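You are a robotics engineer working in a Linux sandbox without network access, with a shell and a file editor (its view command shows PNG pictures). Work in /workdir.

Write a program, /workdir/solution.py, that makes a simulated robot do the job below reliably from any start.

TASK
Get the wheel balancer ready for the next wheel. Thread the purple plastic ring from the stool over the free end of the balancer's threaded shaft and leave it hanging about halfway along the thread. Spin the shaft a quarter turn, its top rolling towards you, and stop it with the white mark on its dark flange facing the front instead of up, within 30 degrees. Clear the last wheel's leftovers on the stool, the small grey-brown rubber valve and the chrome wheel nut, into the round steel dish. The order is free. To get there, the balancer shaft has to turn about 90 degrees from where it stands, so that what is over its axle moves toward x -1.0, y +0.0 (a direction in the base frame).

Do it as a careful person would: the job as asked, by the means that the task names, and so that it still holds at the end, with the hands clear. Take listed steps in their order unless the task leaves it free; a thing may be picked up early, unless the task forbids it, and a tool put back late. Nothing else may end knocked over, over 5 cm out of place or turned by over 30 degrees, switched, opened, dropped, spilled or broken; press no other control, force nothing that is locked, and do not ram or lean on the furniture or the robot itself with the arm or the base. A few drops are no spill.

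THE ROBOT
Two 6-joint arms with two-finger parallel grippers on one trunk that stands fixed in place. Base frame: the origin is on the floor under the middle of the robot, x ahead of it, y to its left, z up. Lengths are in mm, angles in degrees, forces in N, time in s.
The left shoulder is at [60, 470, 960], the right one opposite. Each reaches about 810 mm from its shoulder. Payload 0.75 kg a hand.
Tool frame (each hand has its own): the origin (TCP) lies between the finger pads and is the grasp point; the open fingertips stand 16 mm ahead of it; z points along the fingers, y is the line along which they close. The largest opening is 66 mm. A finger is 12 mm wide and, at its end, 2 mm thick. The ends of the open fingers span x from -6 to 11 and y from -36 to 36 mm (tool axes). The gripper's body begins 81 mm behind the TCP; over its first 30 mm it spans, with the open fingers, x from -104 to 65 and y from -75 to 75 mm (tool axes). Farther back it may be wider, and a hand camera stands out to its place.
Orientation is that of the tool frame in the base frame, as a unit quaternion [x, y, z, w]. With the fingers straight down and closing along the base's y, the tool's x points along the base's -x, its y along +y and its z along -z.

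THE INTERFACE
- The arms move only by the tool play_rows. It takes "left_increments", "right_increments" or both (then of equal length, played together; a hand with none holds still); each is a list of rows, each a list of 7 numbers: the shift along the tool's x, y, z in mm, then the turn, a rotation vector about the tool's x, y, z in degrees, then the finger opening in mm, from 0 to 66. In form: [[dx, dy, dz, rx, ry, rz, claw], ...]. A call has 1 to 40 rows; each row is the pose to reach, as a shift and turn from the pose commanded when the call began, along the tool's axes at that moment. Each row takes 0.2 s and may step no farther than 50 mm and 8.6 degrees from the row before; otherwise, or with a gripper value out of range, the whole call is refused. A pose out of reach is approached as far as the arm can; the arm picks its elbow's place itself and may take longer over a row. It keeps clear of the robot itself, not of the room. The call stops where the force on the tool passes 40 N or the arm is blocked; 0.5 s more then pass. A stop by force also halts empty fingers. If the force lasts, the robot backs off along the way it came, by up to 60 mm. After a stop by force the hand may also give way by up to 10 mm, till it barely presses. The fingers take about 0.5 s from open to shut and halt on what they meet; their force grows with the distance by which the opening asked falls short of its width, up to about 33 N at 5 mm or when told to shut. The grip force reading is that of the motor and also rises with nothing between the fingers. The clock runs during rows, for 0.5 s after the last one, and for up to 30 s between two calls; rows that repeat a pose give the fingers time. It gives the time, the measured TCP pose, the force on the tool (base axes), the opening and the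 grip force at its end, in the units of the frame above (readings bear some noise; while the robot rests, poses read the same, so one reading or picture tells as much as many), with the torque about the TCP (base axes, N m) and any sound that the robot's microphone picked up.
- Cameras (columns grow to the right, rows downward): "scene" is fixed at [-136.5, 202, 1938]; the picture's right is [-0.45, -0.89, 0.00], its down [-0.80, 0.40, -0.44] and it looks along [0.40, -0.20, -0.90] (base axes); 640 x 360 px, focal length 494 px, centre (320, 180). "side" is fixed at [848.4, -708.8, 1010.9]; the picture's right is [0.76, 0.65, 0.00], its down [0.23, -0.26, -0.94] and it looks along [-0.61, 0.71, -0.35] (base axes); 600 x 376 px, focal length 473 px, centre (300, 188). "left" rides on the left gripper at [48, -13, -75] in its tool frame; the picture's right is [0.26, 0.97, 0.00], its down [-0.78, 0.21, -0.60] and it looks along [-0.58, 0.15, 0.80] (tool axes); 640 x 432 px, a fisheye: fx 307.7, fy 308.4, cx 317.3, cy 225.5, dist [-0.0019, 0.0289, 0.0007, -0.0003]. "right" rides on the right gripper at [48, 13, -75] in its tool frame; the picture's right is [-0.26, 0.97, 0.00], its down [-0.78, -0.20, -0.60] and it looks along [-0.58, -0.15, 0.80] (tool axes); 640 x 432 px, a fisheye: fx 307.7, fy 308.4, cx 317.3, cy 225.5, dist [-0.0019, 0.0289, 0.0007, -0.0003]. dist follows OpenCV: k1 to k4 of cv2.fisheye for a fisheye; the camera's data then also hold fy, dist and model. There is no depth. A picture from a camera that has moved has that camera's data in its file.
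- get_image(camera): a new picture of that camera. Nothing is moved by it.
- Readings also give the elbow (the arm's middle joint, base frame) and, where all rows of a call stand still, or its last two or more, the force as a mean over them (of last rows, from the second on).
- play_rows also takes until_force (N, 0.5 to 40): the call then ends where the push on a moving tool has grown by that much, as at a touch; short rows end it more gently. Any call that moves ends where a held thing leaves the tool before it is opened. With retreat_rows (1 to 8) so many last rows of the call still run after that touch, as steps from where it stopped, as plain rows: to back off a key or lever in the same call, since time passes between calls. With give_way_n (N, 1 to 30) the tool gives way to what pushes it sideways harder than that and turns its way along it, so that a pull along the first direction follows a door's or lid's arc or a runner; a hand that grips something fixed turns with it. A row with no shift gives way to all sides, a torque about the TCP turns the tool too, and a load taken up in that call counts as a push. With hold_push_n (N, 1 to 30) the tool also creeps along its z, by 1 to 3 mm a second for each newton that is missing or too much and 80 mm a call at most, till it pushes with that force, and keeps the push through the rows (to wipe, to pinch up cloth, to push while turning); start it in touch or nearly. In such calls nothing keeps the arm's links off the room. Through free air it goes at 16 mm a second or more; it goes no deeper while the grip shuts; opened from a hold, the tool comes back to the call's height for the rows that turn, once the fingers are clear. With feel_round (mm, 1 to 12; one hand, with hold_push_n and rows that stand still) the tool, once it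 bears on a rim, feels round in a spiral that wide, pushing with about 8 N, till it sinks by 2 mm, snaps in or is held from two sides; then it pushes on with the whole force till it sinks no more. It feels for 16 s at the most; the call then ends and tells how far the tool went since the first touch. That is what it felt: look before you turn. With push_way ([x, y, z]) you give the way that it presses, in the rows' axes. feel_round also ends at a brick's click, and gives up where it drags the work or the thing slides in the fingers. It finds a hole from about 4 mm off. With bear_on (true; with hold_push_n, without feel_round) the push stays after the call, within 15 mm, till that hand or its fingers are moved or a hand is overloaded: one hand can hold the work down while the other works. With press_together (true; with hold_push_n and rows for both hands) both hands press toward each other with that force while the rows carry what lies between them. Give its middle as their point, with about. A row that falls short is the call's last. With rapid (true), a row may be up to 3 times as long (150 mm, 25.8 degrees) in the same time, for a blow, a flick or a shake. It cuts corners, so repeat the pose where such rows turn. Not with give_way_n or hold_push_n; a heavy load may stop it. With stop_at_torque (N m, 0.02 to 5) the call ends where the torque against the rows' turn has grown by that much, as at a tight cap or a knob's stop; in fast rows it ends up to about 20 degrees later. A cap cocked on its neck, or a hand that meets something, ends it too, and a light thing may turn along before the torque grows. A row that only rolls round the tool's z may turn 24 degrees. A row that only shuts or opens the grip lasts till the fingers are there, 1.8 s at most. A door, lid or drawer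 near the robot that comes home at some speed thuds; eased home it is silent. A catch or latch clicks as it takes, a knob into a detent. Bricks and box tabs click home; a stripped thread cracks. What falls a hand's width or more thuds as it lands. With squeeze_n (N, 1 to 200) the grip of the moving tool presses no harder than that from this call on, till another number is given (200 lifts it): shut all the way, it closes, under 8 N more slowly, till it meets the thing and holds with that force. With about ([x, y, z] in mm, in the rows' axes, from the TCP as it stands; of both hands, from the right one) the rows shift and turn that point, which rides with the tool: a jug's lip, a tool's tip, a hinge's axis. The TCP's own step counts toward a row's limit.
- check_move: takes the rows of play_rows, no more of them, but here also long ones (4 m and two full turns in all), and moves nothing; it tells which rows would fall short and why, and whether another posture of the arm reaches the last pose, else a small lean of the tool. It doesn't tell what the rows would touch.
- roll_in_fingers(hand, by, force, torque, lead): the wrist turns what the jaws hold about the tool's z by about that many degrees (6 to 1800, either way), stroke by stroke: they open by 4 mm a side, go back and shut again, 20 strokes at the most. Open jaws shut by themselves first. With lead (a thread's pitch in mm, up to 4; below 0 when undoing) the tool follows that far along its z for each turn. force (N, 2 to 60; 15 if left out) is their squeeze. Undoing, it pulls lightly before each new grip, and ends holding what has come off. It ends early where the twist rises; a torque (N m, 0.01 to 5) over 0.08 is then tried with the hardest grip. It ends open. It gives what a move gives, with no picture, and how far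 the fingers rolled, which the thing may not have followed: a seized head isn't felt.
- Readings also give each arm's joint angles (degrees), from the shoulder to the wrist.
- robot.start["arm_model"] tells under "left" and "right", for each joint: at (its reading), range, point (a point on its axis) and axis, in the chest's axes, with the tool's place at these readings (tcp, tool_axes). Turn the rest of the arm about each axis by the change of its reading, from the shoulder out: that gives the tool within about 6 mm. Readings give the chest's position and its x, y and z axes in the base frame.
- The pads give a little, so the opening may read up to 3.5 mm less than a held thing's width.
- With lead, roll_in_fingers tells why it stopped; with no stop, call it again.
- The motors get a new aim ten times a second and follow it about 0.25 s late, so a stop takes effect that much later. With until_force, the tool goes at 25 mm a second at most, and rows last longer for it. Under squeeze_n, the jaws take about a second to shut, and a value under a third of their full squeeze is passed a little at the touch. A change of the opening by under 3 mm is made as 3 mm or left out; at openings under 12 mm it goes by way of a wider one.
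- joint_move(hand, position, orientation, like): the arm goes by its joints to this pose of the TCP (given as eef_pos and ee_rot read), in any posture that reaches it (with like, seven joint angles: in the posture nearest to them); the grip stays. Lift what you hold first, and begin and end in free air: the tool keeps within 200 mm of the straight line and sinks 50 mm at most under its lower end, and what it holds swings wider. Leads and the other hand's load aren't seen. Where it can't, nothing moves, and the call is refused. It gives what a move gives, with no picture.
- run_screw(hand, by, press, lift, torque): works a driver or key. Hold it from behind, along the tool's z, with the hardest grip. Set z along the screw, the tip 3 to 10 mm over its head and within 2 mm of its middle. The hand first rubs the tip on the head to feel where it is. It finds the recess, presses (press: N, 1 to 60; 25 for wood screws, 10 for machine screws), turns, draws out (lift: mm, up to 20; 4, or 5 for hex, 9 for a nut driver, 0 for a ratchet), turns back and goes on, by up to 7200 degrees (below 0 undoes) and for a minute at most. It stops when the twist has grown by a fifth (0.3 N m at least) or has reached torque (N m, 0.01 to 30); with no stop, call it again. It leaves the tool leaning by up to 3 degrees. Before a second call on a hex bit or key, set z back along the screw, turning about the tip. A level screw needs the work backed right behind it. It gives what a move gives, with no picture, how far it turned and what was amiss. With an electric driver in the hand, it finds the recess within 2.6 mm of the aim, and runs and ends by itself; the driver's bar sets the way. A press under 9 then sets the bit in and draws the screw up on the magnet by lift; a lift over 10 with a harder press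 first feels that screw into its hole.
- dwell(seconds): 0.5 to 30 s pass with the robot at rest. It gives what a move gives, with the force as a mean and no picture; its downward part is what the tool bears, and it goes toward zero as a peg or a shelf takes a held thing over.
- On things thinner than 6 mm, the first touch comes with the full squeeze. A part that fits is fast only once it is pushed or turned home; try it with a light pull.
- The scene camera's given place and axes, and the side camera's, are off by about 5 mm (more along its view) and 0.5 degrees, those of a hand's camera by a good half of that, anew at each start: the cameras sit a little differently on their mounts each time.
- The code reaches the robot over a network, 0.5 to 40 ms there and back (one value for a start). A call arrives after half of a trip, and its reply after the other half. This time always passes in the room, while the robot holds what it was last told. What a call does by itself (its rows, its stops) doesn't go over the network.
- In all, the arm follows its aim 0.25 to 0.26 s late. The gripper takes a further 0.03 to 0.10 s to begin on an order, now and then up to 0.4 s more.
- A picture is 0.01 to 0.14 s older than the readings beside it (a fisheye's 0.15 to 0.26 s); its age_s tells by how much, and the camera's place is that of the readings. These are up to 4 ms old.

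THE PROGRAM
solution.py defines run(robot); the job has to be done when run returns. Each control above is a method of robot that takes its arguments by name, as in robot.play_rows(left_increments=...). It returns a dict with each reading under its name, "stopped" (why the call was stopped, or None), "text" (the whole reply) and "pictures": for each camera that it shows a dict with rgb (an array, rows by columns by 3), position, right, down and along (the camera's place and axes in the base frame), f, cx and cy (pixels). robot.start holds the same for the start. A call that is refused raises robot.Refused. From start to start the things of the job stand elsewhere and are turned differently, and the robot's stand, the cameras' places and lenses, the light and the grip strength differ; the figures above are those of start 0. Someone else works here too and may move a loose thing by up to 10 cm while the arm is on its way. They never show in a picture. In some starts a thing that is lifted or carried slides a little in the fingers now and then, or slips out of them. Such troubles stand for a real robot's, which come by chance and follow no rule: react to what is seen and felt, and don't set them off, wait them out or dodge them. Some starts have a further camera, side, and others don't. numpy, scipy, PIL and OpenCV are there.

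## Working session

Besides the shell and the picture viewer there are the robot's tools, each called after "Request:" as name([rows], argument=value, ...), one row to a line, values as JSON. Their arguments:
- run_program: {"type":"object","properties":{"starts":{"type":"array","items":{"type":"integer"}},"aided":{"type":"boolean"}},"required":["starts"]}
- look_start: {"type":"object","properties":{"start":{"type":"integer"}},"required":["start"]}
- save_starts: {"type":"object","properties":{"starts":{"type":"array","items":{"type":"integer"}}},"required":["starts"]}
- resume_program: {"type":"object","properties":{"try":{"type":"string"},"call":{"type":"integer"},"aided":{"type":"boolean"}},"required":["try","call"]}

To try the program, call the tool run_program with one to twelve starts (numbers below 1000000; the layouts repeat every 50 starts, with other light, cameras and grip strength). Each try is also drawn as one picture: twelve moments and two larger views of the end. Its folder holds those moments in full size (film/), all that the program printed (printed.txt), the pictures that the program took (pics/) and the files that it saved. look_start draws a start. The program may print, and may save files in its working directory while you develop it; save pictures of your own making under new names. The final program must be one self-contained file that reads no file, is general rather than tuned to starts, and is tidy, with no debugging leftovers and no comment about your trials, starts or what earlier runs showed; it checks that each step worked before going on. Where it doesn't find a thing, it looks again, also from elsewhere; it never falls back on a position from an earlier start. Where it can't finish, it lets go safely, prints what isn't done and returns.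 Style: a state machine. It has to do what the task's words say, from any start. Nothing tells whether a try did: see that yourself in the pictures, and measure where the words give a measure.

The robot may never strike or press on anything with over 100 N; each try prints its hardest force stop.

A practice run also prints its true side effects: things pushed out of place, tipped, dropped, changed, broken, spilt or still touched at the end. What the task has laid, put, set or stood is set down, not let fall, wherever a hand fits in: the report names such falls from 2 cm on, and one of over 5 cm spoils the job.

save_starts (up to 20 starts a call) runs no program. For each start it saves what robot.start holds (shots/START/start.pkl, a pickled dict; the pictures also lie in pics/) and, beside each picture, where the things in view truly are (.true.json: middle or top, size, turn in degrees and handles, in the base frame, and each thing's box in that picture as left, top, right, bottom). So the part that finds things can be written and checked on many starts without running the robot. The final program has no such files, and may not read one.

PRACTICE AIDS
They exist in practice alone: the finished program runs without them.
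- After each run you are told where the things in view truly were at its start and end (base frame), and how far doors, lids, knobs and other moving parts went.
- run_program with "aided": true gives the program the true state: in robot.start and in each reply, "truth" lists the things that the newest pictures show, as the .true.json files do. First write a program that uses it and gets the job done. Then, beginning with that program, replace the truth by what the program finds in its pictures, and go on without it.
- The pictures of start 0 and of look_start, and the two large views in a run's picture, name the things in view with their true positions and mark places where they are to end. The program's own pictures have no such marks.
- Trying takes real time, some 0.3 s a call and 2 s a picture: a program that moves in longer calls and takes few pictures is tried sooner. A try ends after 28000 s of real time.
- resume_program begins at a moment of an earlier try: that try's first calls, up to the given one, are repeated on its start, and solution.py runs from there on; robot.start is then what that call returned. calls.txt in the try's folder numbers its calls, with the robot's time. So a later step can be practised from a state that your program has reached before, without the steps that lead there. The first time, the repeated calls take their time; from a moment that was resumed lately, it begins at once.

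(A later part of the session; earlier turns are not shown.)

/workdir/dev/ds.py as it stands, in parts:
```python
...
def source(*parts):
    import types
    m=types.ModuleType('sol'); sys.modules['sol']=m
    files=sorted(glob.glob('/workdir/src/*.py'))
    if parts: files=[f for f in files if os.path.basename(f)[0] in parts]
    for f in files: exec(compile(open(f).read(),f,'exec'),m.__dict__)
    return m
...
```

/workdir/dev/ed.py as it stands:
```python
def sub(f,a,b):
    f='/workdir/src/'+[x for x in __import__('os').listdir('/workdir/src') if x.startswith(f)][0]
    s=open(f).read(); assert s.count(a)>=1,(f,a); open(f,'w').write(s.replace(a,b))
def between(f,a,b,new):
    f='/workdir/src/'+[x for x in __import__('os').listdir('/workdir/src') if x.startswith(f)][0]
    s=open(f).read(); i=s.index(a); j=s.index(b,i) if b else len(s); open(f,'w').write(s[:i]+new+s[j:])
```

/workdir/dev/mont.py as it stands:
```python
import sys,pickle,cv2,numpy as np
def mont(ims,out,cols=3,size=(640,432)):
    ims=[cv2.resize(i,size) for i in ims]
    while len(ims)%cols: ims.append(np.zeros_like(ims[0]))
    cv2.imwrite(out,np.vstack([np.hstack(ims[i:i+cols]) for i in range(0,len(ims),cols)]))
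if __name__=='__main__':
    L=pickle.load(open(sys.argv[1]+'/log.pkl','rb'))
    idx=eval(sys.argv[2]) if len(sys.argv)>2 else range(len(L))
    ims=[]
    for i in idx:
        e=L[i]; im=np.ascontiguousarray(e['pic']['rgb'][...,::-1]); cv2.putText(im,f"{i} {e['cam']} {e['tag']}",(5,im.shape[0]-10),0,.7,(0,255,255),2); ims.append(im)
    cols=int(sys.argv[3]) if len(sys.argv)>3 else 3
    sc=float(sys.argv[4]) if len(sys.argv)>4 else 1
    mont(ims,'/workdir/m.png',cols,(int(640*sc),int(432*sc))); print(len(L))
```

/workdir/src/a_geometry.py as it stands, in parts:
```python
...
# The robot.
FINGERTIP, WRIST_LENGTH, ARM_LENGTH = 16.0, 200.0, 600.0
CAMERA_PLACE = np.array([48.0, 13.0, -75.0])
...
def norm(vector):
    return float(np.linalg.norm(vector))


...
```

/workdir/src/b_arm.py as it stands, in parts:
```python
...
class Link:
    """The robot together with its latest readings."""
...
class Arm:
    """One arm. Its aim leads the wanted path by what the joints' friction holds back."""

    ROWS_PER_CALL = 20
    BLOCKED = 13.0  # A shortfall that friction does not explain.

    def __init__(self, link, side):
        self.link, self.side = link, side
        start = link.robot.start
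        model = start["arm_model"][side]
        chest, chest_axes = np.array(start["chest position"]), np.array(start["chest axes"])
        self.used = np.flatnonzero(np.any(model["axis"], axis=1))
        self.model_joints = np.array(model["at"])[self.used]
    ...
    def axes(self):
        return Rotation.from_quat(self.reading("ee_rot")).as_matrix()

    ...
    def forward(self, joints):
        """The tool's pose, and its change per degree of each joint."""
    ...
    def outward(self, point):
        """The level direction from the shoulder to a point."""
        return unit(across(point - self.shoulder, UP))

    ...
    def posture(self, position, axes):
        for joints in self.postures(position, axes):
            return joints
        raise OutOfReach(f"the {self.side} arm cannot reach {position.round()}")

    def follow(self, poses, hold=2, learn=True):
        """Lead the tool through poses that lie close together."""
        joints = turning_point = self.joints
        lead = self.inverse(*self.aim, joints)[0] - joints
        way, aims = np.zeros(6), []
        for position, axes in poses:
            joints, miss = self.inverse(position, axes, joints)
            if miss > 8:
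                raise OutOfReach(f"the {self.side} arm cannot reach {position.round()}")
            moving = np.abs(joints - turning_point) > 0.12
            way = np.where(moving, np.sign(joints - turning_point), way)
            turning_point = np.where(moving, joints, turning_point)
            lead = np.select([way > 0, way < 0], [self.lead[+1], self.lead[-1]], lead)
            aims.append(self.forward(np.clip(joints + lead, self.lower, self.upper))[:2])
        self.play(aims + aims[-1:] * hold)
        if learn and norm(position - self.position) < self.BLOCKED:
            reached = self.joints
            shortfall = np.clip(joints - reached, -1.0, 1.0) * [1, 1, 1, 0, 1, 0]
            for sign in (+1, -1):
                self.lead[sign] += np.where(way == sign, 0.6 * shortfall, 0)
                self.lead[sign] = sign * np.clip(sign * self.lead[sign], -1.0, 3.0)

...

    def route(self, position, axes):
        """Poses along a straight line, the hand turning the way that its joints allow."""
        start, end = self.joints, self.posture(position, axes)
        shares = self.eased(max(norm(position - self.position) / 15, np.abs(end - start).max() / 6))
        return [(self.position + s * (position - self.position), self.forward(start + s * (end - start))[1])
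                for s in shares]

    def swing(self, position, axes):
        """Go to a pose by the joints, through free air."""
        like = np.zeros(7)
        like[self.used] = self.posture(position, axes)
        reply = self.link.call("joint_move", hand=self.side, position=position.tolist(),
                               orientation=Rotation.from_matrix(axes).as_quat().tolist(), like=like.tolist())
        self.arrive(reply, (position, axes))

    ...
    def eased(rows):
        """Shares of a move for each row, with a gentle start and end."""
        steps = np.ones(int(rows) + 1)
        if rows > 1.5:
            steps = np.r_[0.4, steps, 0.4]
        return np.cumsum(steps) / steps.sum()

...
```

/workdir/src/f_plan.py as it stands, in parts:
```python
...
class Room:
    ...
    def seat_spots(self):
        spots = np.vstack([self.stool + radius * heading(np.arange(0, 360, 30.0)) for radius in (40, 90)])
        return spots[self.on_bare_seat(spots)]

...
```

```bash
cd /workdir; tail -62 runs/022_start5/log.txt | cut -c1-200; echo; echo ==== 8; awk '/line_up/{f=1} f' runs/022_start8/log.txt | cut -c1-200 | head -50
```

```text
71   l grip 50 -> 49.9 0.0 F [ 12. -12.  -1.]
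73   l at [441.9 -39.9 817.5] err [-0.4  1.3 -2. ] F [-15.  15.   6.] w 49.9 j [ 42.  51.  76.  85.  40. -23.]
74 LOOK left take_ring ring 60.0 {'ring': ([439.0, -128.0, 769.0], 28)}
      find_ring Ring(centre=([ 417.8, -116.8,  768.3]), normal=([-0.1, -0.5,  0.9]), quality=(0.7480533580099619)) tool [24.3  3.3 91.2] n [  7.1 -56.6  -1. ] 0.3s
75   l at [419.2 -59.4 796.5] err [-0.6  1.  -4. ] F [ 4. -3.  4.] w 49.9 j [ 45.  54.  76.  91.  38. -35.]
76 LOOK left take_ring ring 26.0 {'ring': ([439.0, -128.0, 769.0], 28)}
      find_ring Ring(centre=([ 415.3, -131. ,  760.7]), normal=([-0.1, -0.5,  0.9]), quality=(0.8848156824521224)) tool [ 3.2 -5.3 79.9] n [  1.3 -56.9  -2.2] 0.5s
77   l at [417.  -96.  778.5] err [-0.5  0.7 -0.7] F [-12.  16.   9.] w 49.9 j [ 47.  61.  67.  92.  37. -34.]
78 LOOK left take_ring ring 0.0 {'ring': ([439.0, -128.0, 769.0], 28)}
      find_ring Ring(centre=([ 417.6, -134.1,  760.8]), normal=([-0.1, -0.5,  0.9]), quality=(0.873462723977111)) tool [-1.  -2.3 41.9] n [ -0.2 -57.   -0.1] 0.5s
79   l at [ 420.  -100.1  779. ] err [ 0.3 -0.4 -0.3] F [-15.  17.   9.] w 49.9 j [ 47.  62.  65.  90.  37. -32.]
80 LOOK left take_ring ring 0.0 {'ring': ([439.0, -128.0, 769.0], 28)}
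      find_ring Ring(centre=([ 417.9, -133.7,  760.7]), normal=([-0.1, -0.5,  0.9]), quality=(0.9109503945340685)) tool [ 1.9  0.1 38.3] n [ -0.5 -57.   -0. ] 0.4s
81   l grip 0 -> 7.8 30.1 F [-7. 10.  6.]
82   r grip 26.0 -> 26.1 0.0 F [ 7.  6. -9.]
83   r at [ 446.5 -190.   820.4] err [ 1.3 -1.7  0.5] F [11.  6. -8.] w 26.1 j [ 26.  29. 103.  39.  40.  -2.]
      plan_threading [[-0.8  0.   0.6] [ 0.   1.   0. ] [-0.6  0.  -0.8]]  0.0s
84 STOP 124.2 stopped in row 18 (left hand): the force on the tool passed its limit at 40 N (the readings are from after the stop); the commanded pose is now the measured one
85   l at [435.8 -42.2 795.3] err [ 0.  -0.1  0. ] F [ 1. -3.  2.] w 7.8 j [51. 64. 35.  8. 68. 36.]
      plan_threading [[-0.8  0.   0.6] [ 0.   1.   0. ] [-0.6  0.  -0.8]]  0.0s
87 STOP 128.1 stopped in row 4 (left hand): the force on the tool passed its limit at 40 N (the readings are from after the stop); the commanded pose is now the measured one
88   l at [439.8 -40.7 811.3] err [ 3.3 -2.6 13.3] F [-12.  15.   3.] w 7.8 j [52. 63. 35.  3. 70. 41.]
      plan_threading [[-0.8  0.   0.6] [ 0.   1.   0. ] [-0.6  0.  -0.8]]  0.0s
89 STOP 130.5 stopped in row 4 (left hand): the force on the tool passed its limit at 40 N (the readings are from after the stop); the commanded pose is now the measured one
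90   l at [443.9 -40.3 825.1] err [ 2.7 -2.2 13.6] F [-21.  29.  -2.] w 7.8 j [54. 62. 34. -4. 71. 48.]
      plan_threading [[-0.8  0.   0.6] [ 0.   1.   0. ] [-0.6  0.  -0.8]]  0.0s
91 STOP 132.9 stopped in row 4 (left hand): the force on the tool passed its limit at 40 N (the readings are from after the stop); the commanded pose is now the measured one
92   l at [448.  -42.5 837.6] err [ 3.8 -4.4 17. ] F [  9. -14.   5.] w 7.8 j [55. 62. 32. -8. 72. 52.]
      plan_threading [[-0.8  0.   0.6] [ 0.   1.   0. ] [-0.6  0.  -0.8]]  0.0s
93 STOP 135.2 stopped in row 4 (left hand): the force on the tool passed its limit at 40 N (the readings are from after the stop); the commanded pose is now the measured one
94   l at [448.9 -39.7 840.7] err [-0.1  0.   0.2] F [-21.  30.  -2.] w 7.8 j [ 56.  61.  34. -12.  71.  55.]
      plan_threading [[-0.8  0.   0.6] [ 0.   1.   0. ] [-0.6  0.  -0.8]]  0.0s
95   l at [451.5 -16.1 823.5] err [ 0.1  2.  -6. ] F [ 16. -28.  -5.] w 7.8 j [ 60.  54.  55. -35.  58.  76.]
96   r grip 66.0 -> 66.1 0.2 F [ 2. -0.  2.]
99 LOOK right line_up ring  {'ring': ([475.0, -8.0, 785.0], 89)}
      find_shaft_end [474.9  16.7 711. ]  0.6s
      find_ring Ring(centre=([485.6,  -3.8, 794.5]), normal=([ 0. , -1. , -0.1]), quality=(0.8322262863644576)) tool [-101.7  -34.9   71.3] n [ 32.2  -6.4 -46.6] 0.4s
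      plan_threading [[-0.8  0.   0.6] [ 0.   1.   0. ] [-0.6  0.  -0.8]]  0.0s
100   l at [441.2 -35.3 815.3] err [ 2.3 -5.7 13.6] F [-1.  3.  4.] w 7.8 j [ 62.  56.  53. -37.  57.  79.]
101 LOOK right line_up ring  {'ring': ([466.0, -28.0, 777.0], 88)}
      find_ring Ring(centre=([475.2, -23.9, 786.1]), normal=([ 0., -1., -0.]), quality=(0.7427254869163892)) tool [-83.8 -26.5  57.6] n [ 30.9  -7.2 -47.4] 0.4s
102   l at [442.6 -22.7 751.2] err [ 2.9 -0.8  8.8] F [ 1. -3.  5.] w 7.8 j [ 61.  61.  56. -40.  51.  84.]
103 LOOK right line_up ring  {'ring': ([467.0, -14.0, 713.0], 88)}
      find_ring Ring(centre=([473.2,  -7.1, 722.6]), normal=([-0., -1., -0.]), quality=(0.7171373620550158)) tool [-37.8 -22.4 104.5] n [ 31.5  -5.1 -47.2] 0.3s
104   l at [444.1 -12.9 740.9] err [ 1.   0.6 -1. ] F [ 3. -9.  4.] w 7.8 j [ 61.  61.  58. -41.  50.  85.]
105 LOOK right line_up ring  {'ring': ([468.0, -3.0, 703.0], 90)}
      find_ring Ring(centre=([474.1,   2.6, 713. ]), normal=([ 0.1, -1. , -0.1]), quality=(0.6948429362916474)) tool [-34.5 -22.4 117.7] n [ 32.2  -8.6 -46.2] 0.3s
106   l at [444.6  25.1 741.1] err [ 1.1 -1.2  0.1] F [ 10. -21. -11.] w 7.8 j [ 59.  55.  72. -46.  44.  90.]
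107   l at [444.2 124.1 743.4] err [ 0.7 -2.2  2.4] F [ 10. -14. -11.] w 7.8 j [ 52.  43.  98. -62.  31. 104.]
108   l at [443.6 125.8 738.9] err [ 0.1 -0.5  2.9] F [-1.  0.  4.] w 7.8 j [ 52.  43.  98. -62.  31. 105.]
109   l grip 36 -> 36.0 0.1 F [-2. -1.  5.]
110   l at [393.3 127.3 815.8] err [1.3 1.5 3.2] F [  9. -12.  -9.] w 36.0 j [ 57.  29. 107. -55.  36. 101.]
111   l grip 66.0 -> 65.8 0.0 F [  8. -11.  -7.]
114 LOOK left gauge_shaft ring  {'ring': ([470.0, 143.0, 687.0], 91)}
      find_shaft Shaft(middle=([467.6, 131.9, 698.7]), axis=([0.1, 1. , 0. ]), score=0.2070906162261963)  0.1s
      find_flange Flange(along=135.0, mark=-6.6028098198468825)  0.0s
      find_hanging_ring -2.8258648555689074  0.0s
115   l at [347.  250.1 843.4] err [-1.   1.7 -2.6] F [10. -9. -7.] w 65.8 j [ 49.   7. 134. -55.  27.  95.]
116   l at [345.4 251.7 847.8] err [-1.6  1.6 -2.2] F [ 1.  2. -8.] w 65.8 j [ 50.   7. 134. -54.  28.  94.]
118   r at [ 437.2 -134.2  754.5] err [-0.8  0.5 -2.1] F [ 11.   6. -12.] w 66.1 j [  25.   46.  106.  101.   48. -149.]
119   r at [ 438.4 -136.7  805.4] err [ 1.2 -2.5  0.4] F [ 11.   5. -12.] w 66.1 j [  25.   38.  109.   96.   47. -141.]
mounts [ 0.7 -6.3  5. ] [-1.4 -0.7  5. ]

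==== 8
52 LOOK right line_up ring  {'ring': ([423.0, -63.0, 778.0], 83)}
      find_shaft_end [419.4 -36.7 702.2]  0.6s
      find_ring Ring(centre=([417.3, -61.3, 780.7]), normal=([ 0. , -1. ,  0.1]), quality=(0.877087886559555)) tool [-81.1 -14.7  72. ] n [ 22.8  -8.  -51.6] 0.4s
      plan_threading [[-0.8  0.1  0.6] [ 0.   1.  -0.1] [-0.6 -0.1 -0.8]]  0.0s
53   l at [398.4 -69.4 794.8] err [ 0.6 -1.6  1.2] F [-3.  8.  4.] w 8.0 j [ 66.  56.  57. -37.  49.  84.]
54 LOOK right line_up ring  {'ring': ([424.0, -74.0, 763.0], 81)}
      find_ring Ring(centre=([420.3, -72.9, 766. ]), normal=([ 0. , -1. ,  0.2]), quality=(0.8697139569214153)) tool [-62.7 -18.4  69.9] n [ 20.9  -8.2 -52.4] 0.3s
55   l at [393.  -58.2 730.6] err [-3.   1.2 -2.4] F [-2.  8.  5.] w 8.0 j [ 66.  61.  60. -42.  43.  91.]
56 LOOK right line_up ring  {'ring': ([418.0, -64.0, 698.0], 81)}
      find_ring Ring(centre=([419.2, -65.4, 701.4]), normal=([ 0. , -1. ,  0.1]), quality=(0.6307568205470843)) tool [-11.  -15.1 109.2] n [ 22.7  -7.8 -51.7] 0.3s
57   l at [388.2 -40.5 719.9] err [ -3.3   3.1 -13.3] F [  8. -26. -13.] w 8.0 j [ 66.  60.  66. -45.  40.  94.]
58 LOOK right line_up ring  {'ring': ([414.0, -46.0, 688.0], 81)}
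      find_ring Ring(centre=([414.6, -47.2, 689.6]), normal=([-0. , -1. ,  0.1]), quality=(0.6576855600193668)) tool [-10.   -8.5 130.3] n [ 22.9  -3.7 -52.1] 0.3s
59   l at [388.  -40.3 720.3] err [ -3.2   3.2 -13.9] F [ 10. -22. -13.] w 8.0 j [ 66.  60.  67. -45.  40.  94.]
60 LOOK right line_up ring  {'ring': ([414.0, -46.0, 688.0], 81)}
      find_ring Ring(centre=([414.7, -47.6, 690.1]), normal=([-0. , -1. ,  0.1]), quality=(0.7315286202794586)) tool [-10.2  -8.7 129.7] n [ 22.9  -4.  -52. ] 0.3s
61   l at [387.9 -40.2 720.6] err [ -3.1   2.7 -13.5] F [  7. -20. -12.] w 8.0 j [ 66.  59.  67. -45.  40.  94.]
62 LOOK right line_up ring  {'ring': ([414.0, -46.0, 688.0], 81)}
      find_ring Ring(centre=([415.2, -47.7, 690.4]), normal=([ 0. , -1. ,  0.1]), quality=(0.7054025981266209)) tool [-10.4  -9.2 129.6] n [ 21.8  -7.3 -52.2] 0.3s
63   l at [388.  -40.2 720.9] err [ -2.4   2.5 -13.2] F [  8. -23. -12.] w 8.0 j [ 66.  59.  67. -45.  40.  95.]
64 LOOK right line_up ring  {'ring': ([414.0, -46.0, 688.0], 81)}
      find_ring Ring(centre=([415. , -48.1, 690.8]), normal=([ 0. , -1. ,  0.1]), quality=(0.6867411537317367)) tool [-10.5  -9.1 129. ] n [ 21.8  -6.9 -52.2] 0.4s
65   l at [387.6 -39.7 721.7] err [ -3.1   2.6 -12.4] F [  9. -25. -12.] w 8.0 j [ 66.  59.  67. -45.  40.  95.]
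66 LOOK right line_up ring  {'ring': ([413.0, -46.0, 689.0], 80)}
      find_ring Ring(centre=([414.4, -49. , 691.1]), normal=([ 0. , -1. ,  0.1]), quality=(0.7539223535533197)) tool [-10.4  -8.6 128. ] n [ 22.2  -6.2 -52.1] 0.3s
67   l at [387.3 -39.3 722.4] err [ -3.6   1.6 -12.1] F [  6. -18. -10.] w 8.0 j [ 66.  59.  67. -45.  40.  95.]
68 LOOK right line_up ring  {'ring': ([412.0, -46.0, 690.0], 79)}
      find_ring Ring(centre=([413.9, -49. , 691.8]), normal=([ 0. , -1. ,  0.2]), quality=(0.7352609091584354)) tool [-11.   -8.1 127.6] n [ 21.   -7.9 -52.4] 0.4s
69   l at [390.8 -36.9 724.5] err [ -0.3   3.7 -10. ] F [  9. -21. -13.] w 8.0 j [ 66.  59.  68. -45.  40.  95.]
70 LOOK right line_up ring  {'ring': ([416.0, -44.0, 692.0], 78)}
      find_ring Ring(centre=([415.6, -46.7, 694.2]), normal=([-0.1, -1. ,  0.1]), quality=(0.6755442870948062)) tool [-14.2  -9.6 128.4] n [ 21.7  -2.7 -52.6] 0.4s
71   l at [392.2 -38.  729.5] err [-0.8  2.3 -4.7] F [  8. -19. -12.] w 8.0 j [ 65.  58.  68. -45.  40.  95.]
72 LOOK right line_up ring  {'ring': ([417.0, -45.0, 697.0], 78)}
73   l at [390.8 -85.9 725.1] err [-1.4  2.6 -4.4] F [-12.  29.   8.] w 8.0 j [ 68.  69.  45. -38.  51.  86.]
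74   r at [ 391.7 -183.8  759.1] err [ 1.1  0.2 -1.2] F [  8.   5. -12.] w 66.1 j [ 20.  41. 121. -74. -53.  18.]
75   r at [ 393.1 -185.3  804.8] err [ 1.4 -1.5 -0.2] F [  8.   5. -12.] w 66.1 j [ 20.  32. 124. -79. -51.  26.]
      plan_threading [[-0.8  0.1  0.6] [ 0.   1.  -0.1] [-0.6 -0.1 -0.8]]  0.0s
77   l at [400.4 -60.7 827.7] err [-0.1  2.4 -2.8] F [ 12. -28.  -7.] w 8.0 j [ 66.  52.  58. -36.  52.  81.]
78   r grip 66.0 -> 66.1 0.0 F [-10.  -1.  -4.]
81 LOOK right line_up ring  {'ring': ([425.0, -67.0, 795.0], 78)}
      find_shaft_end [418.9 -37.  703. ]  0.6s
      find_ring Ring(centre=([417.6, -64.7, 798.6]), normal=([ 0. , -1. ,  0.2]), quality=(0.8211035533749026)) tool [-97.2 -20.2  59.3] n [ 18.6  -6.3 -53.5] 0.4s
      plan_threading [[-0.8  0.1  0.6] [ 0.   1.  -0.1] [-0.6 -0.1 -0.8]]  0.0s
82   l at [399.  -65.2 793.6] err [-1.1  1.2 -0.4] F [-9. 24.  5.] w 8.0 j [ 66.  56.  57. -37.  50.  84.]
83 LOOK right line_up ring  {'ring': ([423.0, -72.0, 761.0], 78)}
      find_ring Ring(centre=([419.1, -70.6, 764.7]), normal=([ 0. , -1. ,  0.2]), quality=(0.9069461975913697)) tool [-65.1 -21.9  71.9] n [ 18.6  -5.6 -53.6] 0.3s
84   l at [397.  -55.4 731.5] err [-0.1  1.8 -2.2] F [-4.  6.  6.] w 8.0 j [ 66.  61.  60. -42.  43.  91.]
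85 LOOK right line_up ring  {'ring': ([422.0, -63.0, 699.0], 77)}
      find_ring Ring(centre=([422.1, -61.7, 702.2]), normal=([-0.1, -1. ,  0.2]), quality=(0.7464577757953661)) tool [-16.2 -23.4 111.8] n [ 18.7   0.8 -53.8] 0.4s
86   l at [391.3 -45.5 733.1] err [-0.9 -1.  -1.1] F [ 10. -24. -11.] w 8.0 j [ 66.  58.  66. -44.  40.  94.]
```

View /workdir/runs/022_start5/film.png

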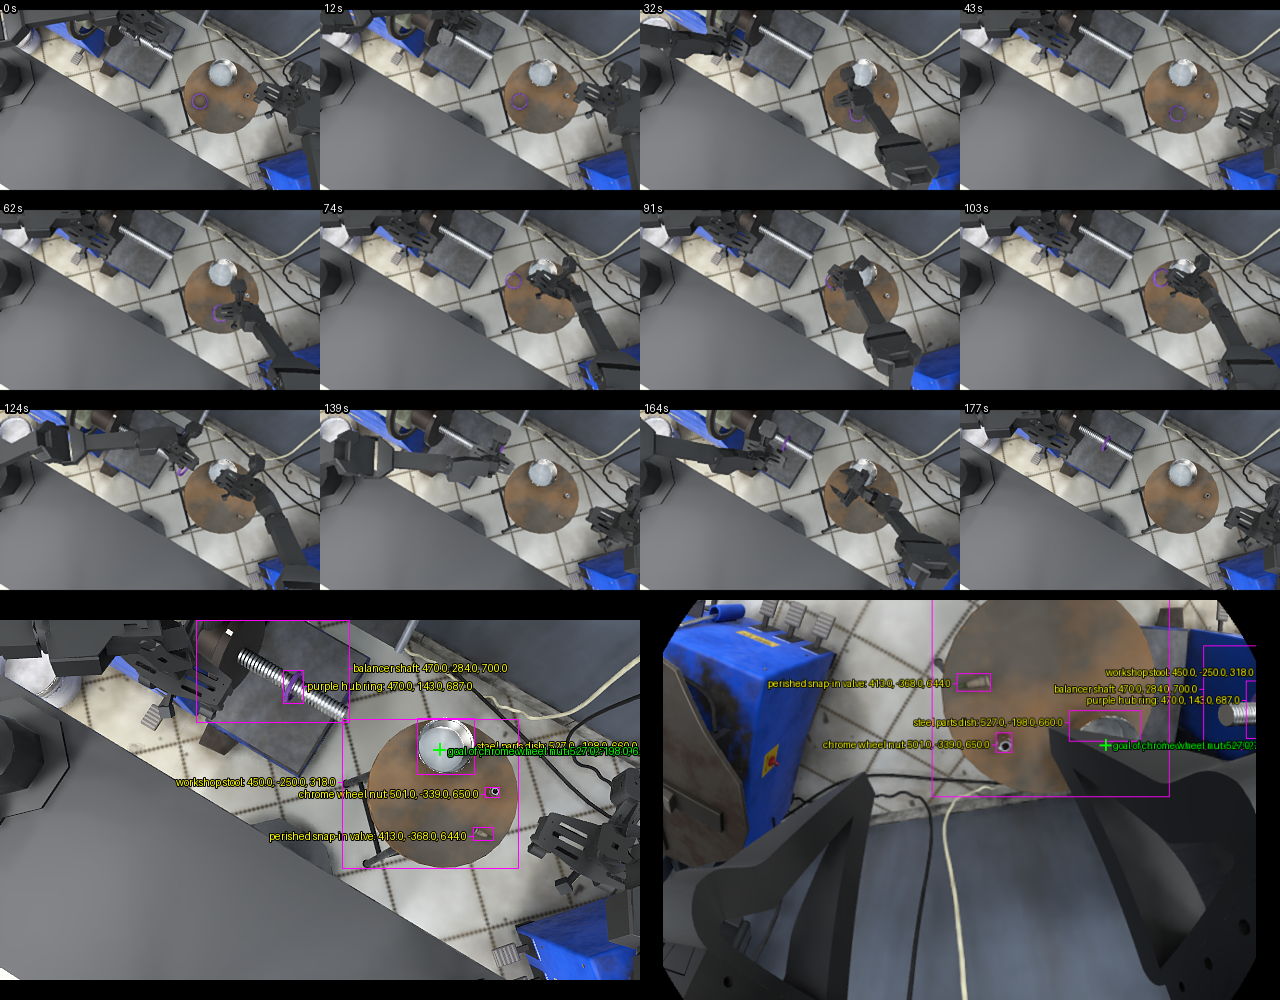

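```bash
cd /workdir; cat > /tmp/p.py <<'E'
import sys; sys.path.insert(0,'dev')
from ed import *
between('b','    def route(self, position, axes):','    def swing(','''    def overreach(self, position, axes):
        """How much farther the wrist is from the shoulder than with the elbow well bent."""
        return max(norm(position - WRIST_LENGTH * axes[:, 2] - self.shoulder) - BENT_ARM_LENGTH, 0)

    def route(self, position, axes):
        """Poses along a straight line, the hand turning the way that its joints allow and the elbow staying bent."""
        start, end = self.joints, self.posture(position, axes)
        allowed = max(self.overreach(self.position, self.axes), self.overreach(position, axes))
        poses = []
        for share in self.eased(max(norm(position - self.position) / 15, np.abs(end - start).max() / 6)):
            p, a = self.position + share * (position - self.position), self.forward(start + share * (end - start))[1]
            poses.append((p - max(self.overreach(p, a) - allowed, 0) * self.outward(p - WRIST_LENGTH * a[:, 2]), a))
        return poses

''')
sub('a','FINGERTIP, WRIST_LENGTH, ARM_LENGTH = 16.0, 200.0, 600.0','WRIST_LENGTH, ARM_LENGTH, BENT_ARM_LENGTH = 200.0, 600.0, 550.0')
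sub('b','''    BLOCKED = 13.0  # A shortfall that friction does not explain.''','''    FRICTION_LIMIT = 20.0  # The largest shortfall that is put down to friction.
    BLOCKED = 13.0  # A shortfall that is too large for a hand near its work.''')
sub('b','if learn and norm(position - self.position) < self.BLOCKED:','if learn and norm(position - self.position) < self.FRICTION_LIMIT:')
sub('f','for radius in (40, 90)])','for radius in (40, 80, 115)])')
E
python3 /tmp/p.py; grep -n FINGERTIP src/*; cat > /tmp/t.py <<'E'
import sys; sys.path.insert(0,'/workdir/dev')
from ds import *
S=source()
class R: start=pickle.load(open('/workdir/shots/5/start.pkl','rb'))
a=S.Arm(S.Link(R),'left')
for e in (35,42,50,55,60):
    p,ax,_=a.forward(np.array([50,60,e,0,50,0.])); print(e,S.norm(p-200*ax[:,2]-a.shoulder))
E
python3 /tmp/t.py
cat > /tmp/f.py <<'E'
import glob,re,numpy as np
rows=[]
for f in glob.glob('/workdir/runs/0[12][890-9]_*/log.txt'):
    if f.split('/')[-2]<'018': continue
    for l in open(f):
        m=re.search(r'^(\d+) +([lr]) at .* F \[([^\]]*)\] w \S+ j \[([^\]]*)\]',l)
        if m: rows.append((np.linalg.norm([float(x) for x in m.group(3).split()]),f.split('/')[-2],m.group(1),m.group(2),m.group(4)))
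rows.sort(reverse=True)
for r in rows[:25]: print(r)
E
python3 /tmp/f.py
```

```text
35 592.6440526362705
42 583.9318673143431
50 571.3103547838386
55 562.0041863549378
60 551.6283554740597
(np.float64(36.6742416417845), '022_start5', '94', 'l', ' 56.  61.  34. -12.  71.  55.')
(np.float64(35.86084215408221), '022_start5', '90', 'l', '54. 62. 34. -4. 71. 48.')
(np.float64(32.71085446759225), '019_start81', '59', 'l', '14. 30. 99.  0. 47. 17.')
(np.float64(32.63433774416144), '022_start5', '95', 'l', ' 60.  54.  55. -35.  58.  76.')
(np.float64(32.38826948140329), '022_start8', '73', 'l', ' 68.  69.  45. -38.  51.  86.')
(np.float64(31.71750305430741), '019_start81', '83', 'l', '14. 30. 99.  1. 48. 18.')
(np.float64(31.71750305430741), '019_start81', '32', 'l', '14. 30. 99.  0. 48. 18.')
(np.float64(31.25699921617557), '022_start8', '77', 'l', ' 66.  52.  58. -36.  52.  81.')
(np.float64(31.080540535840107), '019_start81', '95', 'l', '14. 30. 99.  1. 47. 18.')
(np.float64(30.610455730027933), '022_start8', '48', 'l', ' 66.  54.  59. -35.  51.  81.')
(np.float64(30.430248109405877), '019_start81', '71', 'l', '14. 30. 99.  0. 48. 18.')
(np.float64(30.364452901377952), '020_start87', '74', 'l', ' 66.  53.  58. -35.  52.  81.')
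(np.float64(30.331501776206203), '021_start88', '90', 'l', ' 43.  51.  84.  27.  33. 111.')
(np.float64(30.298514815086232), '019_start88', '71', 'l', ' 67.  63.  58. -41.  48.  91.')
(np.float64(30.14962686336267), '022_start8', '57', 'l', ' 66.  60.  66. -45.  40.  94.')
(np.float64(29.966648127543394), '019_start88', '62', 'l', ' 66.  54.  56. -34.  49.  80.')
(np.float64(29.832867780352597), '019_start81', '119', 'l', '14. 29. 99.  1. 47. 18.')
(np.float64(29.68164415931166), '022_start14', '51', 'l', ' 66.  51.  63. -38.  58.  83.')
(np.float64(29.546573405388315), '021_start88', '57', 'l', ' 67.  54.  55. -35.  53.  80.')
(np.float64(29.478805945967352), '022_start0', '74', 'l', ' 66.  55.  56. -35.  53.  80.')
(np.float64(29.478805945967352), '020_start100', '66', 'l', ' 66.  55.  55. -35.  54.  81.')
(np.float64(29.410882339705484), '022_start13', '84', 'l', ' 71.  54.  56. -37.  64.  86.')
(np.float64(29.171904291629644), '018_start78', '54', 'l', '40. 60. 60. 50. 42.  4.')
(np.float64(29.154759474226502), '022_start8', '65', 'l', ' 66.  59.  67. -45.  40.  95.')
(np.float64(28.89636655359978), '021_start91', '22', 'l', ' 14.  34. 103.  -4.  43.  14.')
```

```bash
cd /workdir && ls && ls src dev && cat build.sh && wc -l src/*.py
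```

```text
build.sh
dev
m.png
m2.png
m_left.png
m_right.png
m_side.png
pics
runs
shots
solution.py
src
start0
summ.py
dev:
base.py
c1.py
ds.py
e1.py
e2.py
e3.py
ed.py
geo.py
kin.py
lib0.py
lib1.py
mont.py
rec.py
ring0.py
t_col.py
t_col2.py
t_col3.py
t_crop.py
t_dish.py
t_dish2.py
t_end.py
t_finger.py
t_finger2.py
t_flange.py
t_hang.py
t_lead.py
t_line.py
t_lying.py
t_lying2.py
t_lying3.py
t_lying4.py
t_mark.py
t_mount.py
t_mount2.py
t_plan.py
t_poses.py
t_poses2.py
t_poses3.py
t_ring.py
t_ring2.py
t_ringstat.py
t_shaft.py
t_stool.py
t_stool2.py
t_strip.py
t_things.py
t_things2.py
t_unwrap.py
t_valve.py
t_y.py
x1.py
x2.py
x_drop.py
x_ring.py
x_slide.py

src:
a_geometry.py
b_arm.py
c_stool.py
d_ring.py
e_shaft.py
f_plan.py
g_job.py
#!/bin/bash
# build.sh [dev [extra]]
cd /workdir
if [ -z "$1" ]; then cat src/*.py > solution.py; else cat src/*.py dev/rec.py $2 > solution.py; fi
python3 -c "import solution" && rm -rf __pycache__ && wc -l solution.py
  208 src/a_geometry.py
  255 src/b_arm.py
  229 src/c_stool.py
   94 src/d_ring.py
  142 src/e_shaft.py
  200 src/f_plan.py
  493 src/g_job.py
 1621 total
```

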